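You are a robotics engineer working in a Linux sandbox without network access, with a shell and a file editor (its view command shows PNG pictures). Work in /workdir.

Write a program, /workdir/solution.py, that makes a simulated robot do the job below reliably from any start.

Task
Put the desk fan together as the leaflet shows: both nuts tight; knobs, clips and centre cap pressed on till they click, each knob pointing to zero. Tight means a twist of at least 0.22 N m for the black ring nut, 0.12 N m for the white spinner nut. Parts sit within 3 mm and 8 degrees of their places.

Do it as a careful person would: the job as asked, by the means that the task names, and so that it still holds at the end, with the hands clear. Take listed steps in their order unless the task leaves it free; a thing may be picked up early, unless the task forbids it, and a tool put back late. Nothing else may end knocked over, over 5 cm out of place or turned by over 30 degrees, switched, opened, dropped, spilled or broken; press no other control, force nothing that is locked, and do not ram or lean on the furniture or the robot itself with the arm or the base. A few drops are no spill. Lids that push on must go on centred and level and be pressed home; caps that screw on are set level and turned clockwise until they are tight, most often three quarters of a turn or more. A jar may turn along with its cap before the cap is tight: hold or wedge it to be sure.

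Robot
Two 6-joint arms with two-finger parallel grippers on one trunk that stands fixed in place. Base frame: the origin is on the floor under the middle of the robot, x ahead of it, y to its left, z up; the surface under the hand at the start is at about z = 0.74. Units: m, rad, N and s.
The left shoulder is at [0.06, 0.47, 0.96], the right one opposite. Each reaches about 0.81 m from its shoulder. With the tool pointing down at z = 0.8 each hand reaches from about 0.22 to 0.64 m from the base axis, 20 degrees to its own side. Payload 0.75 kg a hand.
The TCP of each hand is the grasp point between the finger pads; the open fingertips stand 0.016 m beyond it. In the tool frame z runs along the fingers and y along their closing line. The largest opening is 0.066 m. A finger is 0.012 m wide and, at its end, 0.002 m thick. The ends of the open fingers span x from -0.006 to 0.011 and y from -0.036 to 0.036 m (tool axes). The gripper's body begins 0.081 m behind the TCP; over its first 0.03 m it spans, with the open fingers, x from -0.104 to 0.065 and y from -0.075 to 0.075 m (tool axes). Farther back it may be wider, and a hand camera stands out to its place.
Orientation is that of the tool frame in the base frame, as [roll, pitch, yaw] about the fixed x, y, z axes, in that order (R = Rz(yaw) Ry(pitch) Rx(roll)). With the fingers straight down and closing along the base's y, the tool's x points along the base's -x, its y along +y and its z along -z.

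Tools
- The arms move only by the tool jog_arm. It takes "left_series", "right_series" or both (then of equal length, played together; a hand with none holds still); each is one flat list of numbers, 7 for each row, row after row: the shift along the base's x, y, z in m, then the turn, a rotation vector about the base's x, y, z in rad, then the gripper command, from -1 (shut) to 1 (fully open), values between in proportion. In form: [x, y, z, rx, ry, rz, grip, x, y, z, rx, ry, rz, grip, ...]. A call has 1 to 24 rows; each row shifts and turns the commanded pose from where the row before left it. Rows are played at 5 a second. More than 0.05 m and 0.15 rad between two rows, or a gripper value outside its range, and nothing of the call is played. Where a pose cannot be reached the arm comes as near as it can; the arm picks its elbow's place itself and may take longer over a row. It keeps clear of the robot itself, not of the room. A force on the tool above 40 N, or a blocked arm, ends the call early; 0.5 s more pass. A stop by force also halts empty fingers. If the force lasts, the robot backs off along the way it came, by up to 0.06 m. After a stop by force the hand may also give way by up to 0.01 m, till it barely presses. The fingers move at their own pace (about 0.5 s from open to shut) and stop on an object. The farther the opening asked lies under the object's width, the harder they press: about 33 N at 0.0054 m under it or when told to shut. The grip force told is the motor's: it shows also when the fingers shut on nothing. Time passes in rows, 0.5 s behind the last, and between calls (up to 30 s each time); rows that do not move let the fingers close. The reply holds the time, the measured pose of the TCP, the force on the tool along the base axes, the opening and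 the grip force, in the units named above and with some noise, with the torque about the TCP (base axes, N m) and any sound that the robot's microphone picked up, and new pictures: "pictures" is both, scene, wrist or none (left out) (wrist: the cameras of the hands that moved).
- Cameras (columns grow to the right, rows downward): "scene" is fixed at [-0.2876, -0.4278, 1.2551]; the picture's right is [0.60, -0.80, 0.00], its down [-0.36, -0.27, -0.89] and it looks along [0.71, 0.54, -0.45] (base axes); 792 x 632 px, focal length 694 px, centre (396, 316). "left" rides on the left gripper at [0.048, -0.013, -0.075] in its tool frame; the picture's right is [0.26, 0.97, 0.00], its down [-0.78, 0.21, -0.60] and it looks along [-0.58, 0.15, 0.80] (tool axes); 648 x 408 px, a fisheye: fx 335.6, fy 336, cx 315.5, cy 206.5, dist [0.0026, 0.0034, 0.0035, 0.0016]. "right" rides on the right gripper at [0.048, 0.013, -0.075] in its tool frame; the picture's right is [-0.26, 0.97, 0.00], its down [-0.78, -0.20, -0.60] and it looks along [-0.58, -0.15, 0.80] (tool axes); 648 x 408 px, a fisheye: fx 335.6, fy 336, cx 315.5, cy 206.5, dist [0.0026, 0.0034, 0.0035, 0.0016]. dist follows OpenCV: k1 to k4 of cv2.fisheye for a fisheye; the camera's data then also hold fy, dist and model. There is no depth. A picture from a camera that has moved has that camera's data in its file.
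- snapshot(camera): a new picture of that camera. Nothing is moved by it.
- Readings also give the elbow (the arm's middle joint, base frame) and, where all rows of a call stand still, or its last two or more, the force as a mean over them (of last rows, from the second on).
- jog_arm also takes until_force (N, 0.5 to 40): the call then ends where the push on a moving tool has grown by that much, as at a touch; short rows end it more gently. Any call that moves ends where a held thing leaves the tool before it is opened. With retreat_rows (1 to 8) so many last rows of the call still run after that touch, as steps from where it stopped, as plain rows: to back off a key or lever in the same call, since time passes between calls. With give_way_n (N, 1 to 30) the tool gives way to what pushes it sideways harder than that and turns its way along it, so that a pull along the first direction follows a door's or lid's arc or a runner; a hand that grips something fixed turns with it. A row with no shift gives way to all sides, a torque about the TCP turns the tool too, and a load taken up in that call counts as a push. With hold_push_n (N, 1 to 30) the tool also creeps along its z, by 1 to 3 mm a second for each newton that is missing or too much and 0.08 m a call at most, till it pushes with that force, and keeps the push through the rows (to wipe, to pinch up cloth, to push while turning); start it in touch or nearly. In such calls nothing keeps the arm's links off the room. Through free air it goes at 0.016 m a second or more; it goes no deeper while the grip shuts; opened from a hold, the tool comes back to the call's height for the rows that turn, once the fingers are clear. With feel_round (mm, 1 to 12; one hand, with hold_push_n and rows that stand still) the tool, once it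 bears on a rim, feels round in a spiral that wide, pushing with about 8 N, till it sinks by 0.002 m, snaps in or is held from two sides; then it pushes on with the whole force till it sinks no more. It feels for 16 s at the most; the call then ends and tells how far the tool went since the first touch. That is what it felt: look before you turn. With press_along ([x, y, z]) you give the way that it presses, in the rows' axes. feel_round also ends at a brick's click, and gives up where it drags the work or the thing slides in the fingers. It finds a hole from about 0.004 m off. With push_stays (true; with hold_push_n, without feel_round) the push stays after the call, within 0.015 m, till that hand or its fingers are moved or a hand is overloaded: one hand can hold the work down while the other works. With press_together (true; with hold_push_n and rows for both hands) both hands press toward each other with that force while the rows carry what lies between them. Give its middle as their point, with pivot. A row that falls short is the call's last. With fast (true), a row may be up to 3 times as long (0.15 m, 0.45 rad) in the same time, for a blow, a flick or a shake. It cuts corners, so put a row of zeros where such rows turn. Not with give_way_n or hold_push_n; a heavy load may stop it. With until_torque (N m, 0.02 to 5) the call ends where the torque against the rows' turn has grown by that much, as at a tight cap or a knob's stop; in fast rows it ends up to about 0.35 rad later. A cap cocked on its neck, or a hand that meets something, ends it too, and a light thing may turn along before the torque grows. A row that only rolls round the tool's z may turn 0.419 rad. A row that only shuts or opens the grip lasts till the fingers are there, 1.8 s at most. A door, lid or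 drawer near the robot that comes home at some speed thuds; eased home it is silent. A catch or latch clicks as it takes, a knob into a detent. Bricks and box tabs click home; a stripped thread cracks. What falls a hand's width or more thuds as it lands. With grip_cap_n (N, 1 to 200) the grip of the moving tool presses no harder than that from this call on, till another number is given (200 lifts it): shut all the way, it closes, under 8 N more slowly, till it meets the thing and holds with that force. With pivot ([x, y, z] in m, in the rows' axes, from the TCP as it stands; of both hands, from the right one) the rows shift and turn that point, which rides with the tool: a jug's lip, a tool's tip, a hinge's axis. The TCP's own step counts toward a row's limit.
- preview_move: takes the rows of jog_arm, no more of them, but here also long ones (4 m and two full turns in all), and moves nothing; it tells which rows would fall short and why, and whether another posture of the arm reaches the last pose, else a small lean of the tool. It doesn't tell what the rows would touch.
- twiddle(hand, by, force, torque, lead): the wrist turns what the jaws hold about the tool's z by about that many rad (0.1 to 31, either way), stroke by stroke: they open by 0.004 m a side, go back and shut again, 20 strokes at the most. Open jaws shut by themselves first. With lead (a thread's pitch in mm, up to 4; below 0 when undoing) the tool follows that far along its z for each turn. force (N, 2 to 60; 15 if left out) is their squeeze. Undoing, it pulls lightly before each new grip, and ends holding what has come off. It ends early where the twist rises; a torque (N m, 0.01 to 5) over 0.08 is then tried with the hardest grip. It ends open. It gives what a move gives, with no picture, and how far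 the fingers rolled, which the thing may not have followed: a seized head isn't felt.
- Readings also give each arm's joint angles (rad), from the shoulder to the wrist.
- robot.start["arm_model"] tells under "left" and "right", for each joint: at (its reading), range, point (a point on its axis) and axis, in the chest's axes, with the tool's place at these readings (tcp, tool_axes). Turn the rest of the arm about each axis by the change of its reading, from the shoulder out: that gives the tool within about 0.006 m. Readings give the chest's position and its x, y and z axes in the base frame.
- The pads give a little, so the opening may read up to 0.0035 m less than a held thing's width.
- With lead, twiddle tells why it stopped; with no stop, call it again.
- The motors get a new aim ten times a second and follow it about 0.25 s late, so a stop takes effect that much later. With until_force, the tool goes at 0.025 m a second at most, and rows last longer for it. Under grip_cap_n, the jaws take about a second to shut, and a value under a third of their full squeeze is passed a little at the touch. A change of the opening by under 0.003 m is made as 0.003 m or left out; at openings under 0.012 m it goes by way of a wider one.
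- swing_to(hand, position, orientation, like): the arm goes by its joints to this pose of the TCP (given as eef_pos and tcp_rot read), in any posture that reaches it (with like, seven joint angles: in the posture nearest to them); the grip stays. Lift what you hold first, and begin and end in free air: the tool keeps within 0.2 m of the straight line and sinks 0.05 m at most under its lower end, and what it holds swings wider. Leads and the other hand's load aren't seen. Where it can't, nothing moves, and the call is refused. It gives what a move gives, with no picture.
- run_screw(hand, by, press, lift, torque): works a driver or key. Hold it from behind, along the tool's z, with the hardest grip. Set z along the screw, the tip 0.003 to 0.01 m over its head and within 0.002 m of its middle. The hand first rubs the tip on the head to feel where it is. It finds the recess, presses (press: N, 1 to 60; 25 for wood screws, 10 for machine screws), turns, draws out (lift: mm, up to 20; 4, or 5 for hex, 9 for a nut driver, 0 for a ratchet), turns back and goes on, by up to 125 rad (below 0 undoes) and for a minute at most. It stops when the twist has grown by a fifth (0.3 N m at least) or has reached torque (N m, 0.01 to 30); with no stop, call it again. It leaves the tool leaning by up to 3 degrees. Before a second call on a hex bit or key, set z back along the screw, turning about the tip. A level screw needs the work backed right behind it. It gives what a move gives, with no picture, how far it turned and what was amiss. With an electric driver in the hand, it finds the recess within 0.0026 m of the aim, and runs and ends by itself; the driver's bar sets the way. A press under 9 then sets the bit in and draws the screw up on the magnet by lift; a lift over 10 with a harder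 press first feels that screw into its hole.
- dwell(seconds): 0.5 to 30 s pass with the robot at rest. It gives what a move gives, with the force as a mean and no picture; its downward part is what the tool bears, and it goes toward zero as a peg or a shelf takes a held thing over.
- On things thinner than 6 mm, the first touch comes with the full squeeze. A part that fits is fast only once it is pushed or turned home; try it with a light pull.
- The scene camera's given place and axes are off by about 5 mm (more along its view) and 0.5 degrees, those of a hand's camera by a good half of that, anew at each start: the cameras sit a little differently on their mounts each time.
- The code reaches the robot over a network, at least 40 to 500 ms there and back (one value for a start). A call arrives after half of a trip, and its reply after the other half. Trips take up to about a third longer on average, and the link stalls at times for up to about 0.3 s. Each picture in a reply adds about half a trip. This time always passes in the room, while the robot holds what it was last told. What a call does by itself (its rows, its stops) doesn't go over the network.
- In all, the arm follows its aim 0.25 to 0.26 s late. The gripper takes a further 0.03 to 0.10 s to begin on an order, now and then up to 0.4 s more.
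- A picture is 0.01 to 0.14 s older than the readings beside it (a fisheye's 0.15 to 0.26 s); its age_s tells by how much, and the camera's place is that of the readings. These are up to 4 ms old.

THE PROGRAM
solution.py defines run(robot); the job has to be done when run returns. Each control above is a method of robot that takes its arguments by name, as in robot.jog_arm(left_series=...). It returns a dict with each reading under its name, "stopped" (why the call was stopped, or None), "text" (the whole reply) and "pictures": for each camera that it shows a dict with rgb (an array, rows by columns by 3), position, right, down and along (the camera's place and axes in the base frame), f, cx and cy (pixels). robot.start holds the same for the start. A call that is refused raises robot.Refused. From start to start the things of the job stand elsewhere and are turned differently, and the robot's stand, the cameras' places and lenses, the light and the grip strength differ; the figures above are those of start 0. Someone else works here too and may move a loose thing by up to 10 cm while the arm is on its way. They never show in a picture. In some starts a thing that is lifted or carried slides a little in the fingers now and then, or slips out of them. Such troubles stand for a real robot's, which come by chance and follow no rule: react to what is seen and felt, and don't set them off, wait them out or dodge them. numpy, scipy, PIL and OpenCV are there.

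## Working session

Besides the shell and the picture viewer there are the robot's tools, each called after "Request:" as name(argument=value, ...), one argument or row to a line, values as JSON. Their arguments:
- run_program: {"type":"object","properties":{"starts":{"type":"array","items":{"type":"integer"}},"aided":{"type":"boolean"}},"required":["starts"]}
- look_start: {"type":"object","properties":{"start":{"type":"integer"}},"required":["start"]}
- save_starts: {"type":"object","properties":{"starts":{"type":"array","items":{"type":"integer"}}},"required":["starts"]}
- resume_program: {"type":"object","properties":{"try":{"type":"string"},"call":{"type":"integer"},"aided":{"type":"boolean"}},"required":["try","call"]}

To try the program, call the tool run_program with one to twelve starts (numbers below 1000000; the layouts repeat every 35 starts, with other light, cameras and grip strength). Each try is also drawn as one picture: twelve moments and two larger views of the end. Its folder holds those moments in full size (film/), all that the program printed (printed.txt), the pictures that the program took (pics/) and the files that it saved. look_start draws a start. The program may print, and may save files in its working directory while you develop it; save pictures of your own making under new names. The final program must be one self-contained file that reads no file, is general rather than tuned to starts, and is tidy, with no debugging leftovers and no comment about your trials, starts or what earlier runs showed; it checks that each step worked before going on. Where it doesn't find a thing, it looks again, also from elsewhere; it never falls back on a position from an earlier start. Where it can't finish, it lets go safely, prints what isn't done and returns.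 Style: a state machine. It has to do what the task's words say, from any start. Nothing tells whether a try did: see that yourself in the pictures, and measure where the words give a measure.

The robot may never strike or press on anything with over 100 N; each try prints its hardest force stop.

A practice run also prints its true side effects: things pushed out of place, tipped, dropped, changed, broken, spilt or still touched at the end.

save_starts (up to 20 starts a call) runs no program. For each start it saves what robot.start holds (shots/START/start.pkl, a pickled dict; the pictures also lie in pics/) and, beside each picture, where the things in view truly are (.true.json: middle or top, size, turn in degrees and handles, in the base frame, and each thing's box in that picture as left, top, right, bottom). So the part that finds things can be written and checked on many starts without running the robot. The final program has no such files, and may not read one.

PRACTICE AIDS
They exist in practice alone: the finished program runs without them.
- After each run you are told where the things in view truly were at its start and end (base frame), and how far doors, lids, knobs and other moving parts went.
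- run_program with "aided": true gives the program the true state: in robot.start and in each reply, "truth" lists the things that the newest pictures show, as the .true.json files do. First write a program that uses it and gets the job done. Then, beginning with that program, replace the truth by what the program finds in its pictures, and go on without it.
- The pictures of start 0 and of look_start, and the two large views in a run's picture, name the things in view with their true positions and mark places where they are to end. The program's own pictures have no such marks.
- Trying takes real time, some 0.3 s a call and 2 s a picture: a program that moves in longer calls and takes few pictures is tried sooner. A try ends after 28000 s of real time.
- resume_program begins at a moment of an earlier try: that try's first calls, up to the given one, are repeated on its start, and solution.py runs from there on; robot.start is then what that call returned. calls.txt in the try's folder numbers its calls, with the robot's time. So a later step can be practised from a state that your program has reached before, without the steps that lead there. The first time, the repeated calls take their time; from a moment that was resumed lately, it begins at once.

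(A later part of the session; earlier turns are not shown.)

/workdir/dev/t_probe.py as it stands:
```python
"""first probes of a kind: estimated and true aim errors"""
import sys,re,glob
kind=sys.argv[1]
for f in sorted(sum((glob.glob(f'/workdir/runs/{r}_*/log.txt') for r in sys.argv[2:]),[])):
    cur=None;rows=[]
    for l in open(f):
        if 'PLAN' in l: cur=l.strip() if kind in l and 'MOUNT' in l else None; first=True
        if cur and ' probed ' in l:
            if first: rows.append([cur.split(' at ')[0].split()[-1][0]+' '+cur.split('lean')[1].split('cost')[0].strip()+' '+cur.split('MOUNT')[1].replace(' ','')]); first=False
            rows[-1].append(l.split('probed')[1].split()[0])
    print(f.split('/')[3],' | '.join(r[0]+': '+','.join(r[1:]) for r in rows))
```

Request:
run_program(
  starts=[128,129,131,132,133,134,136,138,139,140,141,142],
  aided=true,
)

```text
start 128: the program ran to its end; ended at 2658 s after 528 calls; force stops 0; side effects: none; picture: runs/057_start128/film.png
truly, at the start (base frame, m): desk fan stand middle [0.533, 0.043, 0.82], turned -106.0 degrees; small white guard middle [0.56, 0.238, 0.772], turned 95.0 degrees; hub spacer middle [0.369, 0.111, 0.752], turned 152.0 degrees; small orange propeller middle [0.344, 0.398, 0.758], turned -172.0 degrees; small teal guard middle [0.524, -0.148, 0.77], turned -90.0 degrees; black speed knob middle [0.364, -0.117, 0.756], turned -84.0 degrees; red timer knob middle [0.276, 0.262, 0.756], turned 32.0 degrees; black ring nut middle [0.56, 0.392, 0.753], turned -74.0 degrees; white spinner nut middle [0.485, 0.445, 0.755], turned -46.0 degrees; rim clip middle [0.418, -0.263, 0.754], turned 25.0 degrees; rim clip middle [0.471, -0.349, 0.746], turned -10.0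 degrees; rim clip middle [0.532, -0.255, 0.754], turned 101.0 degrees; rim clip middle [0.422, -0.09, 0.754], turned 33.0 degrees; centre cap middle [0.305, -0.255, 0.755], turned 157.0 degrees; grey work board middle [0.443, 0.057, 0.744], turned -90.0 degrees
truly, at the end (base frame, m): desk fan stand middle [0.315, 0.008, 0.82], turned -96.0 degrees; small white guard middle [0.56, 0.238, 0.772], turned 95.0 degrees; hub spacer middle [0.346, 0.145, 0.752], turned 114.0 degrees; small orange propeller middle [0.343, 0.398, 0.758], turned -172.0 degrees; small teal guard middle [0.523, -0.148, 0.77], turned -90.0 degrees; black speed knob middle [0.274, 0.045, 0.777], turned -97.0 degrees; red timer knob middle [0.276, 0.262, 0.756], turned 32.0 degrees; black ring nut middle [0.56, 0.392, 0.753], turned -74.0 degrees; white spinner nut middle [0.485, 0.445, 0.755], turned -46.0 degrees; rim clip middle [0.418, -0.263, 0.754], turned 25.0 degrees; rim clip middle [0.471, -0.349, 0.746], turned -10.0 degrees; rim clip middle [0.532, -0.255, 0.754], turned 101.0 degrees; rim clip middle [0.422, -0.09, 0.754], turned 33.0 degrees; centre cap middle [0.305, -0.255, 0.755], turned 157.0 degrees; purple plug middle [0.543, 0.541, 0.746], turned 90.0 degrees; red plug middle [0.543, 0.583, 0.746], turned 90.0 degrees
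Setback in step 'take': the fingers have missed the spacer
Setback in step 'approach': the spacer is not where it was
Setback in step 'approach': the timer knob is not where it was
Setback in step 'approach': the timer knob is not where it was
Setback in step 'choose': there is no way to get the timer knob to its place
Setback in step 'choose': there is no way to get the timer knob to its place
Setback in step 'choose': there is no way to get the timer knob to its place
Setback in step 'choose': there is no way to get the timer knob to its place
Setback in step 'choose': there is no way to get the timer knob to its place
Setback in step 'choose': there is no way to get the timer knob to its place
Setback in step 'choose': there is no way to get the timer knob to its place
Not done: timer knob, white guard, ring nut, spacer, propeller, spinner nut, teal guard, clip, clip, clip, cli

start 129: the program ran to its end; ended at 2330 s after 1056 calls; force stops 0; side effects: none; picture: runs/057_start129/film.png
truly, at the start (base frame, m): desk fan stand middle [0.477, 0.057, 0.82], turned -90.0 degrees; small white guard middle [0.554, 0.228, 0.772], turned 176.0 degrees; hub spacer middle [0.297, 0.185, 0.752], turned -97.0 degrees; small orange propeller middle [0.341, 0.354, 0.758], turned 61.0 degrees; small teal guard middle [0.478, -0.245, 0.77], turned -6.0 degrees; black speed knob middle [0.59, -0.01, 0.756], turned -152.0 degrees; red timer knob middle [0.332, -0.313, 0.756], turned -63.0 degrees; black ring nut middle [0.563, 0.363, 0.753], turned -2.0 degrees; white spinner nut middle [0.472, 0.456, 0.752], turned 17.0 degrees; rim clip middle [0.298, -0.093, 0.754], turned 169.0 degrees; rim clip middle [0.333, 0.179, 0.754], turned -149.0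 degrees; rim clip middle [0.342, -0.105, 0.754], turned -62.0 degrees; rim clip middle [0.298, -0.162, 0.754], turned -155.0 degrees; centre cap middle [0.329, -0.252, 0.755], turned 24.0 degrees; grey work board middle [0.444, 0.057, 0.744], turned -90.0 degrees
truly, at the end (base frame, m): desk fan stand middle [0.328, 0.011, 0.82], turned -80.0 degrees; small white guard middle [0.35, 0.015, 0.86], turned -168.0 degrees; small orange propeller middle [0.35, 0.021, 0.872], turned 82.0 degrees; small teal guard middle [0.349, 0.015, 0.894], turned 12.0 degrees; black speed knob middle [0.279, 0.035, 0.777], turned -80.0 degrees; red timer knob middle [0.29, -0.028, 0.777], turned -77.0 degrees; black ring nut middle [0.35, 0.015, 0.846], turned 84.0 degrees; white spinner nut middle [0.35, 0.015, 0.89], turned -142.0 degrees; rim clip middle [0.395, 0.086, 0.883], turned 83.0 degrees; rim clip middle [0.279, 0.061, 0.883], turned 172.0 degrees; rim clip middle [0.42, -0.031, 0.883], turned -161.0 degrees; rim clip middle [0.304, -0.055, 0.883], turned -94.0 degrees; centre cap middle [0.349, 0.015, 0.912], turned -68.0 degrees; purple plug middle [0.543, 0.541, 0.746], turned 90.0 degrees; red plug middle [0.543, 0.583, 0.746], turned 90.0 degrees; white plug middle [0.543, 0.625, 0.746], turned 90.0 degrees
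Setback in step 'insert': the clip does not go on
Setback in step 'insert': the clip does not go on
Setback in step 'insert': the clip does not go on
The fan is put together.

start 131: the program ran to its end; ended at 2514 s after 1000 calls; force stops 0; side effects: none; picture: runs/057_start131/film.png
truly, at the start (base frame, m): desk fan stand middle [0.523, 0.026, 0.82], turned -100.0 degrees; small white guard middle [0.624, 0.284, 0.772], turned 118.0 degrees; hub spacer middle [0.366, 0.344, 0.752], turned -58.0 degrees; small orange propeller middle [0.352, 0.215, 0.758], turned 84.0 degrees; small teal guard middle [0.461, -0.19, 0.77], turned 87.0 degrees; black speed knob middle [0.4, -0.063, 0.756], turned -95.0 degrees; red timer knob middle [0.277, 0.098, 0.753], turned 80.0 degrees; black ring nut middle [0.428, 0.354, 0.752], turned 65.0 degrees; white spinner nut middle [0.46, 0.163, 0.755], turned 179.0 degrees; rim clip middle [0.641, -0.2, 0.746], turned 9.0 degrees; rim clip middle [0.278, -0.321, 0.754], turned -152.0 degrees; rim clip middle [0.307, -0.217, 0.754], turned 171.0 degrees; rim clip middle [0.573, -0.138, 0.754], turned 161.0 degrees; centre cap middle [0.335, -0.387, 0.755], turned -16.0 degrees; grey work board middle [0.455, -0.044, 0.744], turned -93.0 degrees
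truly, at the end (base frame, m): desk fan stand middle [0.335, -0.014, 0.82], turned -81.0 degrees; small white guard middle [0.357, -0.011, 0.86], turned 99.0 degrees; hub spacer middle [0.357, -0.01, 0.857], turned 178.0 degrees; small orange propeller middle [0.357, -0.005, 0.872], turned 87.0 degrees; small teal guard middle [0.357, -0.011, 0.894], turned -171.0 degrees; black speed knob middle [0.287, 0.011, 0.777], turned -81.0 degrees; red timer knob middle [0.297, -0.053, 0.777], turned -80.0 degrees; black ring nut middle [0.357, -0.01, 0.846], turned -153.0 degrees; rim clip middle [0.289, 0.039, 0.883], turned 7.0 degrees; rim clip middle [0.425, -0.06, 0.883], turned -164.0 degrees; rim clip middle [0.406, 0.057, 0.883], turned -147.0 degrees; rim clip middle [0.307, -0.079, 0.883], turned -170.0 degrees; centre cap middle [0.357, -0.011, 0.912], turned -60.0 degrees; purple plug middle [0.543, 0.441, 0.746], turned 90.0 degrees; red plug middle [0.543, 0.483, 0.746], turned 90.0 degrees; white plug middle [0.543, 0.525, 0.746], turned 90.0 degrees
Setback in step 'insert': the clip does not go on
Setback in step 'insert': the clip does not go on
Setback in step 'insert': the clip does not go on
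Setback in step 'approach': the centre cap is not where it was
The fan is put together.

start 132: the program ran to its end; ended at 2188 s after 864 calls; force stops 0; side effects: none; picture: runs/057_start132/film.png
truly, at the start (base frame, m): desk fan stand middle [0.485, -0.15, 0.82], turned -90.0 degrees; small white guard middle [0.532, 0.055, 0.772], turned -90.0 degrees; hub spacer middle [0.641, 0.086, 0.744], turned -73.0 degrees; small orange propeller middle [0.41, 0.235, 0.758], turned -156.0 degrees; small teal guard middle [0.511, -0.408, 0.77], turned -144.0 degrees; black speed knob middle [0.367, -0.098, 0.756], turned 70.0 degrees; red timer knob middle [0.625, -0.158, 0.756], turned 177.0 degrees; black ring nut middle [0.322, 0.067, 0.753], turned 53.0 degrees; white spinner nut middle [0.304, 0.213, 0.755], turned -68.0 degrees; rim clip middle [0.446, -0.063, 0.754], turned 16.0 degrees; rim clip middle [0.287, -0.273, 0.754], turned 172.0 degrees; rim clip middle [0.642, -0.322, 0.746], turned 41.0 degrees; rim clip middle [0.289, -0.463, 0.754], turned 62.0 degrees; centre cap middle [0.332, -0.297, 0.755], turned 7.0 degrees; grey work board middle [0.452, -0.15, 0.744], turned -90.0 degrees; purple plug middle [0.543, 0.341, 0.746], turned 90.0 degrees
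truly, at the end (base frame, m): desk fan stand middle [0.338, 0.016, 0.82], turned -78.0 degrees; small white guard middle [0.359, 0.02, 0.86], turned -76.0 degrees; small orange propeller middle [0.354, 0.022, 0.872], turned 162.0 degrees; small teal guard middle [0.36, 0.02, 0.894], turned -76.0 degrees; black speed knob middle [0.288, 0.038, 0.777], turned -79.0 degrees; red timer knob middle [0.301, -0.025, 0.777], turned -78.0 degrees; black ring nut middle [0.359, 0.02, 0.846], turned 67.0 degrees; white spinner nut middle [0.359, 0.02, 0.89], turned 56.0 degrees; rim clip middle [0.316, -0.052, 0.883], turned -174.0 degrees; rim clip middle [0.287, 0.064, 0.883], turned -165.0 degrees; rim clip middle [0.431, -0.023, 0.883], turned 172.0 degrees; centre cap middle [0.36, 0.02, 0.912], turned 131.0 degrees; white plug middle [0.543, 0.425, 0.746], turned 90.0 degrees; red plug middle [0.543, 0.383, 0.746], turned 90.0 degrees; purple plug middle [0.543, 0.341, 0.746], turned 90.0 degrees; grey work board middle [0.451, -0.149, 0.744], turned -90.0 degrees
Setback in step 'approach': the white guard is not where it was
Setback in step 'inspect': the spinner nut is not in its place
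Setback in step 'inspect': the spinner nut is not in its place
The fan is put together.

start 133: the program ran to its end; ended at 3029 s after 1094 calls; force stops 0; side effects: df clip on the floor; picture: runs/057_start133/film.png
truly, at the start (base frame, m): desk fan stand middle [0.416, -0.005, 0.82], turned -3.0 degrees; small white guard middle [0.553, 0.21, 0.772], turned 82.0 degrees; hub spacer middle [0.448, 0.091, 0.752], turned 77.0 degrees; small orange propeller middle [0.331, 0.3, 0.758], turned -14.0 degrees; small teal guard middle [0.525, -0.202, 0.77], turned -92.0 degrees; black speed knob middle [0.311, -0.005, 0.756], turned -147.0 degrees; black ring nut middle [0.626, 0.049, 0.753], turned -122.0 degrees; white spinner nut middle [0.435, 0.302, 0.755], turned 11.0 degrees; rim clip middle [0.566, 0.08, 0.754], turned 145.0 degrees; rim clip middle [0.279, 0.036, 0.754], turned 177.0 degrees; rim clip middle [0.371, -0.382, 0.754], turned 130.0 degrees; rim clip middle [0.539, -0.032, 0.754], turned -98.0 degrees; centre cap middle [0.343, -0.217, 0.755], turned -133.0 degrees; grey work board middle [0.45, 0.005, 0.744], turned -92.0 degrees
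truly, at the end (base frame, m): desk fan stand middle [0.325, -0.002, 0.82], turned -87.0 degrees; small white guard middle [0.347, 0.0, 0.86], turned 93.0 degrees; hub spacer middle [0.347, -0.001, 0.857], turned 54.0 degrees; small orange propeller middle [0.352, -0.004, 0.872], turned -37.0 degrees; small teal guard middle [0.347, 0.0, 0.894], turned -87.0 degrees; black speed knob middle [0.279, 0.028, 0.777], turned -88.0 degrees; red timer knob middle [0.283, -0.036, 0.777], turned -84.0 degrees; black ring nut middle [0.347, -0.001, 0.846], turned -77.0 degrees; white spinner nut middle [0.347, -0.001, 0.89], turned 121.0 degrees; rim clip middle [0.284, 0.055, 0.883], turned 140.0 degrees; rim clip middle [0.402, 0.063, 0.883], turned -179.0 degrees; rim clip middle [0.074, -0.525, 0.006], turned 77.0 degrees; rim clip middle [0.291, -0.063, 0.884], turned 174.0 degrees; centre cap middle [0.343, -0.217, 0.755], turned -133.0 degrees; purple plug middle [0.543, 0.491, 0.746], turned 90.0 degrees; red plug middle [0.543, 0.533, 0.746], turned 90.0 degrees
Setback in step 'approach': the white guard is not where it was
Setback in step 'survey': not all parts are in sight
Setback in step 'choose': there is no way to get the spinner nut to its place
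Setback in step 'take': the fingers have missed the clip
Setback in step 'offer': the clip has slipped out
Setback in step 'approach': the clip is not where it was
Setback in step 'take': the fingers have missed the clip
Setback in step 'approach': the clip is not where it was
Setback in step 'take': the fingers have missed the clip
Setback in step 'take': the fingers have missed the clip
Setback in step 'seat': the clip does not go down
Setback in step 'recover': stopped in row 4 (right hand): the held thing left the tool; the commanded pose is 
Setback in step 'tap': the clip does not click
Setback in step 'tap': the clip does not click
Setback in step 'tap': the clip does not click
Not done: clip, clip, centre cap

start 134: the program ran to its end; ended at 1946 s after 735 calls; force stops 0; side effects: none; picture: runs/057_start134/film.png
truly, at the start (base frame, m): desk fan stand middle [0.559, 0.085, 0.82], turned -96.0 degrees; small white guard middle [0.598, 0.408, 0.772], turned 56.0 degrees; hub spacer middle [0.327, 0.402, 0.752], turned 39.0 degrees; small orange propeller middle [0.34, 0.281, 0.758], turned -15.0 degrees; small teal guard middle [0.542, -0.123, 0.77], turned 6.0 degrees; black speed knob middle [0.529, 0.194, 0.756], turned 142.0 degrees; red timer knob middle [0.582, -0.235, 0.756], turned -156.0 degrees; black ring nut middle [0.39, 0.158, 0.753], turned 6.0 degrees; white spinner nut middle [0.423, 0.398, 0.755], turned 1.0 degrees; rim clip middle [0.543, -0.319, 0.754], turned 19.0 degrees; rim clip middle [0.298, -0.099, 0.754], turned 140.0 degrees; rim clip middle [0.504, -0.231, 0.754], turned -20.0 degrees; rim clip middle [0.401, -0.073, 0.754], turned -175.0 degrees; centre cap middle [0.42, -0.142, 0.755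], turned -43.0 degrees; grey work board middle [0.452, 0.063, 0.744], turned -89.0 degrees
truly, at the end (base frame, m): desk fan stand middle [0.334, 0.006, 0.82], turned -92.0 degrees; small white guard middle [0.356, 0.005, 0.86], turned -3.0 degrees; hub spacer middle [0.356, 0.006, 0.857], turned -28.0 degrees; small orange propeller middle [0.35, 0.006, 0.872], turned 176.0 degrees; small teal guard middle [0.355, 0.006, 0.894], turned -4.0 degrees; black speed knob middle [0.291, 0.04, 0.777], turned -91.0 degrees; red timer knob middle [0.289, -0.024, 0.777], turned -91.0 degrees; black ring nut middle [0.356, 0.005, 0.846], turned 89.0 degrees; white spinner nut middle [0.356, 0.005, 0.89], turned 114.0 degrees; rim clip middle [0.411, -0.058, 0.883], turned 125.0 degrees; rim clip middle [0.3, 0.068, 0.883], turned 89.0 degrees; rim clip middle [0.293, -0.051, 0.883], turned -5.0 degrees; rim clip middle [0.418, 0.061, 0.883], turned -22.0 degrees; centre cap middle [0.355, 0.006, 0.912], turned -177.0 degrees; white plug middle [0.543, 0.625, 0.746], turned 90.0 degrees
Setback in step 'approach': the clip is not where it was
The fan is put together.

start 136: the program ran to its end; ended at 4826 s after 1532 calls; force stops 2, the hardest at 40 N; side effects: none; picture: runs/057_start136/film.png
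truly, at the start (base frame, m): desk fan stand middle [0.535, -0.01, 0.82], turned -7.0 degrees; small white guard middle [0.52, 0.162, 0.772], turned -90.0 degrees; hub spacer middle [0.329, 0.297, 0.752], turned -20.0 degrees; small orange propeller middle [0.348, 0.171, 0.758], turned -90.0 degrees; small teal guard middle [0.558, -0.203, 0.77], turned 84.0 degrees; black speed knob middle [0.433, -0.064, 0.756], turned 176.0 degrees; red timer knob middle [0.296, -0.021, 0.756], turned -173.0 degrees; black ring nut middle [0.561, 0.343, 0.753], turned 128.0 degrees; white spinner nut middle [0.273, 0.075, 0.755], turned 7.0 degrees; rim clip middle [0.37, -0.181, 0.754], turned -27.0 degrees; rim clip middle [0.412, -0.27, 0.754], turned 164.0 degrees; rim clip middle [0.427, -0.423, 0.754], turned -15.0 degrees; rim clip middle [0.418, -0.134, 0.754], turned -10.0 degrees; centre cap middle [0.484, -0.331, 0.755], turned -179.0 degrees; grey work board middle [0.44, -0.043, 0.744], turned -90.0 degrees; leaflet middle [0.776, -0.034, 0.873], turned -92.0 degrees
truly, at the end (base frame, m): desk fan stand middle [0.332, -0.005, 0.82], turned -84.0 degrees; small white guard middle [0.354, -0.002, 0.86], turned -84.0 degrees; hub spacer middle [0.354, -0.003, 0.857], turned 61.0 degrees; small orange propeller middle [0.348, -0.004, 0.872], turned -164.0 degrees; small teal guard middle [0.354, -0.003, 0.894], turned 96.0 degrees; black speed knob middle [0.285, 0.022, 0.777], turned -86.0 degrees; red timer knob middle [0.292, -0.041, 0.777], turned -86.0 degrees; black ring nut middle [0.354, -0.002, 0.846], turned -141.0 degrees; white spinner nut middle [0.354, -0.002, 0.89], turned 121.0 degrees; rim clip middle [0.407, 0.063, 0.883], turned -165.0 degrees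; rim clip middle [0.301, -0.067, 0.883], turned -152.0 degrees; rim clip middle [0.419, -0.055, 0.883], turned -171.0 degrees; rim clip middle [0.289, 0.051, 0.883], turned 29.0 degrees; centre cap middle [0.125, 0.197, 0.065], turned -70.0 degrees; purple plug middle [0.543, 0.441, 0.746], turned 90.0 degrees; red plug middle [0.543, 0.483, 0.746], turned 90.0 degrees
Setback in step 'tap': the timer knob does not click
Setback in step 'approach': the spacer is not where it was
Setback in step 'inspect': the teal guard is not in its place
Setback in step 'inspect': the teal guard is not in its place
Setback in step 'inspect': the teal guard is not in its place
Setback in step 'inspect': the teal guard is not in its place
Setback in step 'inspect': the teal guard is not in its place
Setback in step 'inspect': the teal guard is not in its place
Setback in step 'take': the fingers have missed the clip
Setback in step 'take': the fingers have missed the clip
Setback in step 'take': the fingers have missed the clip
Setback in step 'take': the clip does not show between the fingers
Setback in step 'take': the fingers have missed the clip
Setback in step 'take': the fingers have missed the clip
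Setback in step 'take': the fingers have missed the clip
Setback in step 'take': the fingers have missed the clip
Setback in step 'take': the fingers have missed the clip
Setback in step 'take': the clip does not show between the fingers
Setback in step 'take': the centre cap does not show between the fingers
Setback in step 'rehearse': the fan does not show where it should stand
Setback in step 'rehearse': the fan does not show where it should stand
Setback in step 'rehearse': the fan does not show where it should stand
Setback in step 'offer': stopped in row 10 (right hand): the held thing left the tool; the commanded pose is n
Setback in step 'inspect': the centre cap is not in its place
Setback in step 'inspect': the centre cap is not in its place
Setback in step 'inspect': the centre cap is not in its place
Setback in step 'inspect': the centre cap is not in its place
Not done: centre cap

start 138: the program ran to its end; ended at 3428 s after 1343 calls; force stops 1, the hardest at 40 N; side effects: df clip on the floor; picture: runs/057_start138/film.png
truly, at the start (base frame, m): desk fan stand middle [0.54, 0.182, 0.82], turned -90.0 degrees; small white guard middle [0.613, 0.334, 0.772], turned 178.0 degrees; hub spacer middle [0.667, 0.537, 0.752], turned 168.0 degrees; small orange propeller middle [0.37, 0.441, 0.758], turned 48.0 degrees; small teal guard middle [0.586, -0.024, 0.77], turned -90.0 degrees; black speed knob middle [0.497, 0.436, 0.756], turned 175.0 degrees; red timer knob middle [0.349, -0.066, 0.756], turned 56.0 degrees; black ring nut middle [0.607, 0.535, 0.753], turned -92.0 degrees; white spinner nut middle [0.434, 0.177, 0.755], turned -34.0 degrees; rim clip middle [0.41, -0.178, 0.754], turned -163.0 degrees;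 rim clip middle [0.396, 0.221, 0.754], turned -75.0 degrees; rim clip middle [0.635, -0.172, 0.754], turned 166.0 degrees; rim clip middle [0.49, 0.09, 0.754], turned 34.0 degrees; centre cap middle [0.325, 0.042, 0.753], turned -110.0 degrees; grey work board middle [0.507, 0.182, 0.744], turned -90.0 degrees
truly, at the end (base frame, m): desk fan stand middle [0.378, 0.037, 0.82], turned -105.0 degrees; small white guard middle [0.4, 0.031, 0.86], turned 166.0 degrees; hub spacer middle [0.4, 0.031, 0.857], turned 114.0 degrees; small orange propeller middle [0.4, 0.037, 0.872], turned 85.0 degrees; small teal guard middle [0.4, 0.032, 0.894], turned -104.0 degrees; black speed knob middle [0.345, 0.08, 0.777], turned -106.0 degrees; red timer knob middle [0.327, 0.018, 0.777], turned -108.0 degrees; black ring nut middle [0.4, 0.031, 0.846], turned 54.0 degrees; white spinner nut middle [0.4, 0.031, 0.89], turned 72.0 degrees; rim clip middle [0.363, -0.224, 0.746], turned 134.0 degrees; rim clip middle [0.356, 0.103, 0.883], turned -115.0 degrees; centre cap middle [0.438, -0.11, 0.755], turned -91.0 degrees; grey work board middle [0.508, 0.183, 0.744], turned -90.0 degrees
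Setback in step 'take': the fingers have missed the clip
Setback in step 'take': the fingers have missed the clip
Setback in step 'offer': stopped in row 18 (right hand): the held thing left the tool; the commanded pose is n
Setback in step 'tap': the clip does not click
Setback in step 'tap': stopped in row 4 (right hand): the force on the tool passed its limit at 40 N (the read
Setback in step 'inspect': the clip is not in its place
Setback in step 'inspect': the clip is not in its place
Setback in step 'insert': the clip does not go on
Setback in step 'insert': the clip does not go on
Setback in step 'insert': the clip does not go on
Setback in step 'insert': stopped in row 6 (right hand): the held thing left the tool; the commanded pose is n
Setback in step 'inspect': the clip is not in its place
Setback in step 'inspect': the clip is not in its place
Setback in step 'inspect': the clip is not in its place
Setback in step 'inspect': the clip is not in its place
Setback in step 'inspect': the clip is not in its place
Not done: clip, clip, clip, centre cap

start 139: the program ran to its end; ended at 2437 s after 1089 calls; force stops 0; side effects: none; picture: runs/057_start139/film.png
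truly, at the start (base frame, m): desk fan stand middle [0.469, 0.156, 0.82], turned -80.0 degrees; small white guard middle [0.544, 0.324, 0.772], turned -90.0 degrees; hub spacer middle [0.602, 0.175, 0.752], turned 151.0 degrees; small orange propeller middle [0.424, 0.5, 0.758], turned 12.0 degrees; small teal guard middle [0.545, -0.086, 0.77], turned -90.0 degrees; black speed knob middle [0.307, 0.139, 0.756], turned 9.0 degrees; red timer knob middle [0.506, -0.194, 0.756], turned -88.0 degrees; black ring nut middle [0.594, 0.452, 0.753], turned -86.0 degrees; white spinner nut middle [0.339, 0.468, 0.755], turned 62.0 degrees; rim clip middle [0.471, 0.019, 0.754], turned -102.0 degrees; rim clip middle [0.341, 0.183, 0.754], turned -99.0 degrees; rim clip middle [0.308, -0.112, 0.754], turned 141.0 degrees; rim clip middle [0.35, -0.114, 0.754], turned -162.0 degrees; centre cap middle [0.368, -0.052, 0.755], turned 43.0 degrees; grey work board middle [0.465, 0.119, 0.744], turned -90.0 degrees
truly, at the end (base frame, m): desk fan stand middle [0.333, -0.008, 0.82], turned -81.0 degrees; small white guard middle [0.354, -0.004, 0.86], turned -169.0 degrees; hub spacer middle [0.354, -0.004, 0.857], turned 122.0 degrees; small orange propeller middle [0.358, -0.008, 0.872], turned -40.0 degrees; small teal guard middle [0.354, -0.004, 0.894], turned -79.0 degrees; black speed knob middle [0.284, 0.017, 0.777], turned -80.0 degrees; red timer knob middle [0.294, -0.047, 0.777], turned -84.0 degrees; black ring nut middle [0.354, -0.004, 0.846], turned 6.0 degrees; white spinner nut middle [0.354, -0.004, 0.89], turned 100.0 degrees; rim clip middle [0.308, -0.074, 0.883], turned -179.0 degrees; rim clip middle [0.284, 0.042, 0.883], turned -57.0 degrees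; rim clip middle [0.401, 0.066, 0.883], turned 74.0 degrees; rim clip middle [0.424, -0.051, 0.883], turned -141.0 degrees; centre cap middle [0.354, -0.004, 0.912], turned 109.0 degrees; purple plug middle [0.543, 0.591, 0.746], turned 90.0 degrees; red plug middle [0.543, 0.633, 0.746], turned 90.0 degrees
Setback in step 'insert': the clip does not go on
Setback in step 'insert': the clip does not show between the fingers
Setback in step 'offer': the clip does not show between the fingers
The fan is put together.

start 140: the program ran to its end; ended at 1783 s after 760 calls; force stops 0; side effects: none; picture: runs/057_start140/film.png
truly, at the start (base frame, m): desk fan stand middle [0.559, 0.093, 0.82], turned 94.0 degrees; small white guard middle [0.564, 0.269, 0.772], turned -80.0 degrees; hub spacer middle [0.264, 0.308, 0.744], turned -96.0 degrees; small orange propeller middle [0.308, 0.215, 0.758], turned -14.0 degrees; small teal guard middle [0.52, -0.14, 0.77], turned 37.0 degrees; black speed knob middle [0.271, -0.014, 0.754], turned -34.0 degrees; red timer knob middle [0.363, -0.078, 0.756], turned 149.0 degrees; black ring nut middle [0.572, 0.431, 0.753], turned -153.0 degrees; white spinner nut middle [0.384, 0.447, 0.753], turned -122.0 degrees; rim clip middle [0.35, 0.116, 0.754], turned 167.0 degrees; rim clip middle [0.353, -0.12, 0.754], turned -46.0 degrees; rim clip middle [0.315, -0.217, 0.754], turned -144.0 degrees; rim clip middle [0.34, -0.278, 0.754], turned 25.0 degrees; centre cap middle [0.524, -0.286, 0.755], turned 4.0 degrees; grey work board middle [0.452, 0.05, 0.744], turned -90.0 degrees; purple plug middle [0.543, 0.541, 0.746], turned 90.0 degrees
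truly, at the end (base frame, m): desk fan stand middle [0.336, 0.001, 0.82], turned -89.0 degrees; small white guard middle [0.359, 0.001, 0.86], turned -89.0 degrees; small orange propeller middle [0.356, -0.004, 0.872], turned -111.0 degrees; small teal guard middle [0.359, 0.002, 0.894], turned 91.0 degrees; black speed knob middle [0.292, 0.032, 0.777], turned -90.0 degrees; red timer knob middle [0.293, -0.032, 0.777], turned -87.0 degrees; black ring nut middle [0.358, 0.002, 0.846], turned -61.0 degrees; white spinner nut middle [0.358, 0.002, 0.89], turned 21.0 degrees; rim clip middle [0.299, 0.06, 0.883], turned 148.0 degrees; rim clip middle [0.418, 0.061, 0.883], turned -124.0 degrees; rim clip middle [0.3, -0.059, 0.883], turned -144.0 degrees; rim clip middle [0.419, -0.057, 0.883], turned 125.0 degrees; centre cap middle [0.359, 0.002, 0.912], turned -16.0 degrees; purple plug middle [0.543, 0.541, 0.746], turned 90.0 degrees; red plug middle [0.543, 0.583, 0.746], turned 90.0 degrees; white plug middle [0.543, 0.625, 0.746], turned 90.0 degrees
Setback in step 'approach': the propeller is not where it was
The fan is put together.

start 141: the program ran to its end; ended at 2114 s after 782 calls; force stops 0; side effects: none; picture: runs/057_start141/film.png
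truly, at the start (base frame, m): desk fan stand middle [0.497, -0.029, 0.82], turned 61.0 degrees; small white guard middle [0.522, 0.167, 0.772], turned -90.0 degrees; hub spacer middle [0.441, 0.34, 0.752], turned -15.0 degrees; small orange propeller middle [0.302, 0.303, 0.758], turned -20.0 degrees; small teal guard middle [0.379, -0.248, 0.77], turned -84.0 degrees; black speed knob middle [0.362, 0.074, 0.756], turned -136.0 degrees; red timer knob middle [0.361, -0.408, 0.756], turned 28.0 degrees; black ring nut middle [0.568, 0.351, 0.753], turned -14.0 degrees; white spinner nut middle [0.27, 0.1, 0.755], turned -123.0 degrees; rim clip middle [0.64, -0.081, 0.746], turned 147.0 degrees; rim clip middle [0.309, -0.039, 0.754], turned -32.0 degrees; rim clip middle [0.343, -0.119, 0.754], turned 71.0 degrees; rim clip middle [0.591, -0.177, 0.754], turned 172.0 degrees; centre cap middle [0.569, -0.402, 0.755], turned 7.0 degrees; grey work board middle [0.444, -0.038, 0.744], turned -90.0 degrees
truly, at the end (base frame, m): desk fan stand middle [0.333, -0.001, 0.82], turned -89.0 degrees; small white guard middle [0.355, -0.001, 0.86], turned -91.0 degrees; hub spacer middle [0.355, -0.001, 0.857], turned -75.0 degrees; small orange propeller middle [0.35, -0.004, 0.872], turned -151.0 degrees; small teal guard middle [0.355, 0.0, 0.894], turned -91.0 degrees; black speed knob middle [0.289, 0.03, 0.777], turned -88.0 degrees; red timer knob middle [0.289, -0.034, 0.777], turned -94.0 degrees; black ring nut middle [0.355, -0.001, 0.846], turned 92.0 degrees; white spinner nut middle [0.355, -0.001, 0.89], turned -176.0 degrees; rim clip middle [0.415, 0.058, 0.883], turned 155.0 degrees; rim clip middle [0.295, -0.06, 0.883], turned -25.0 degrees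; rim clip middle [0.296, 0.059, 0.883], turned 63.0 degrees; rim clip middle [0.414, -0.061, 0.883], turned -87.0 degrees; centre cap middle [0.355, 0.0, 0.912], turned -2.0 degrees; purple plug middle [0.543, 0.441, 0.746], turned 90.0 degrees; red plug middle [0.543, 0.483, 0.746], turned 90.0 degrees
Setback in step 'approach': the clip is not where it was
Setback in step 'survey': not all parts are in sight
Setback in step 'choose': there is no way to get the clip to its place
The fan is put together.

start 142: the program ran to its end; ended at 2567 s after 1078 calls; force stops 0; side effects: none; picture: runs/057_start142/film.png
truly, at the start (base frame, m): desk fan stand middle [0.485, -0.15, 0.82], turned -90.0 degrees; small white guard middle [0.547, 0.026, 0.772], turned 72.0 degrees; hub spacer middle [0.278, 0.049, 0.752], turned 96.0 degrees; small orange propeller middle [0.62, 0.248, 0.757], turned 107.0 degrees; small teal guard middle [0.56, -0.32, 0.77], turned 89.0 degrees; black speed knob middle [0.305, -0.277, 0.756], turned 155.0 degrees; red timer knob middle [0.379, 0.038, 0.756], turned -97.0 degrees; black ring nut middle [0.31, 0.199, 0.753], turned -66.0 degrees; white spinner nut middle [0.436, 0.176, 0.755], turned 178.0 degrees; rim clip middle [0.279, -0.015, 0.754], turned -60.0 degrees; rim clip middle [0.313, -0.55, 0.746], turned 7.0 degrees; rim clip middle [0.459, -0.295, 0.754], turned -133.0 degrees; rim clip middle [0.292, -0.17, 0.754], turned -173.0 degrees; centre cap middle [0.288, -0.367, 0.755], turned -128.0 degrees; grey work board middle [0.452, -0.15, 0.744], turned -90.0 degrees; purple plug middle [0.543, 0.341, 0.746], turned 90.0 degrees
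truly, at the end (base frame, m): desk fan stand middle [0.336, -0.001, 0.82], turned -86.0 degrees; small white guard middle [0.358, 0.0, 0.86], turned 6.0 degrees; small orange propeller middle [0.357, 0.006, 0.872], turned 98.0 degrees; small teal guard middle [0.358, 0.0, 0.894], turned 96.0 degrees; black speed knob middle [0.29, 0.027, 0.777], turned -85.0 degrees; red timer knob middle [0.295, -0.037, 0.777], turned -84.0 degrees; black ring nut middle [0.358, 0.0, 0.846], turned 91.0 degrees; white spinner nut middle [0.358, 0.0, 0.89], turned -40.0 degrees; rim clip middle [0.41, 0.066, 0.883], turned -45.0 degrees; rim clip middle [0.424, -0.052, 0.883], turned 54.0 degrees; rim clip middle [0.292, 0.053, 0.883], turned -60.0 degrees; rim clip middle [0.306, -0.065, 0.883], turned -135.0 degrees; centre cap middle [0.358, 0.0, 0.912], turned 122.0 degrees; grey work board middle [0.452, -0.149, 0.744], turned -90.0 degrees
Setback in step 'insert': the clip does not go on
Setback in step 'insert': the clip does not show between the fingers
Setback in step 'choose': there is no way to get the centre cap to its place
Setback in step 'press': the hand slides off the centre cap's seat
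Setback in step 'press': the hand slides off the centre cap's seat
The fan is put together.
```

```bash
cd /workdir; python dev/t_probe.py clip 057 | cut -c1-330; python dev/t_bias.py clip 057; python dev/check.py 057 | cut -c1-200
```

```text
057_start128 
057_start129 r 10 [59.6-59.6]: 4.3,5.4,4.5,5.0,5.9,3.8,4.2,3.7,3.3,6.0,7.7,7.9,7.3,5.6,4.9,4.9,4.1,5.4,3.5,4.3,4.8,5.2,5.3,4.5,6.1,5.7,5.1 | l 10 [-59.6-59.6]: -0.1 | r 10 [59.6-59.6]: 1.5 | l 30 [-59.659.6]: 1.6 | r -0 [59.659.6]: -0.1
057_start131 r -0 [59.6-59.6]: 6.5,5.3,5.9,6.4,6.6,5.8,10.3,6.9,5.6,7.4,8.8,8.8,9.3,8.6,9.6,9.3,8.6,9.1,8.1,8.8,8.7,7.9,8.2,8.5,8.5,9.2,8.5 | r 20 [59.6-59.6]: -0.2 | r 10 [59.659.6]: 1.3 | r 10 [-59.6-59.6]: -1.1 | l 30 [-59.659.6]: 0.7
057_start132 r -0 [59.6-59.6]: 0.4 | l 40 [-59.659.6]: 0.8 | l 30 [-59.6-59.6]: 1.4 | r 10 [59.659.6]: -0.6
057_start133 l 20 [-59.6-59.6]: -0.9 | l 40 [-59.659.6]: 6.7,6.3,1.3 | r -0 [59.6-59.6]: 1.4
057_start134 r 10 [59.6-59.6]: 1.1 | r 10 [59.659.6]: -0.2 | l 30 [-59.6-59.6]: 1.5 | l 40 [-59.659.6]: -0.3
057_start136 r 10 [59.6-59.6]: -0.3 | r -0 [59.659.6]: 1.4 | l 30 [-59.6-59.6]: 0.5 | l 40 [-59.659.6]: 5.4,5.5,0.7
057_start138 l -0 [-59.6-59.6]: 1.1 | r 30 [59.6-59.6]: 3.6,6.7,4.1,4.6,7.7,7.9,6.9,7.7,6.6,5.9,7.4,6.3,5.9,10.2,7.5,5.8,6.5,6.4,5.6,6.9,9.7,6.5,10.2,5.8,9.1,9.2,9.2 | r 10 [59.6-59.6]: 3.6
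057_start139 l 10 [-59.6-59.6]: 1.2 | r -0 [59.6-59.6]: 4.7,4.7,5.2,6.6,6.6,5.2,5.9,5.2,5.7,3.9,4.0,8.9 | r 10 [59.6-59.6]: 0.4 | r 30 [59.659.6]: 2.0 | l 48 [-59.659.6]: 0.5
057_start140 l 10 [-59.6-59.6]: 0.1 | r -0 [59.6-59.6]: 0.8 | r -0 [59.659.6]: -1.7 | l 30 [-59.659.6]: 2.3
057_start141 r 10 [59.6-59.6]: -0.0 | r 20 [59.659.6]: 0.2 | l 20 [-59.6-59.6]: 0.7 | l 40 [-59.659.6]: -0.5
057_start142 r 10 [59.6-59.6]: 5.0,2.9,4.7,5.9,6.4,4.5,4.6,4.7,4.1,7.1,6.6,6.0 | r -0 [59.6-59.6]: -0.1 | r 10 [59.659.6]: 3.0,-0.5 | l 40 [-59.659.6]: 1.4 | l 40 [-59.6-59.6]: 0.9
right -40 5 9 mean [-0.4 -0.2  0.6] sd [0.7 0.6 0.5] miss 0.22
right 5 15 13 mean [ 0.1  0.2 -0.5] sd [0.9 0.8 1.1] miss 0.23
right 15 35 4 mean [0.4 0.4 0.2] sd [0.3 0.8 0.4] miss 0.25
left -40 5 1 mean [-0.   0.4  2.3] sd [0. 0. 0.] miss 0.0
left 5 15 3 mean [-0.4 -0.9  0.5] sd [0.6 0.5 0.2] miss 0.0
left 15 35 8 mean [ 0.3 -0.   0.1] sd [0.7 0.6 0.4] miss 0.0
left 35 60 8 mean [ 0.2 -0.4  0.3] sd [0.5 0.8 0.3] miss 0.25
[[ 1.   0.2 -0.5]
 [ 0.2  1.  -0.3]
 [-0.5 -0.3  1. ]]
128 snaps 1 [] [('timer knob', [0.276, 0.262, 0.756], 0), ('timer knob', 'yaw', 128), ('white guard', [0.56, 0.238, 0.772], 0), ('white guard', 'yaw', 11), ('ring nut', [0.56, 0.392, 0.753], 0), ('spa
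129 snaps 7 [] OK
131 snaps 7 [] OK
132 snaps 7 [] OK
133 snaps 4 [(777, 'thud'), (865, 'thud, thud')] [('clip', [0.074, -0.525, 0.006], 87), ('clip', [0.291, -0.063, 0.884], 0), ('centre cap', [0.343, -0.217, 0.755], 0)]
134 snaps 7 [] OK
136 snaps 6 [(1395, 'thud'), (1396, 'thud')] [('centre cap', [0.125, 0.197, 0.065], 88)]
138 snaps 3 [(660, 'thud, thud'), (1169, 'thud, thud, thud, thud'), (1170, 'thud, thud, thud')] [('clip', [0.363, -0.224, 0.746], 90), ('clip', [-0.096, -0.978, 0.006], 90), ('clip', [0.19, -0.086, 0.
139 snaps 7 [] OK
140 snaps 7 [] OK
141 snaps 7 [] [('timer knob', 'yaw', -5)]
142 snaps 7 [(803, 'pop')] OK
```

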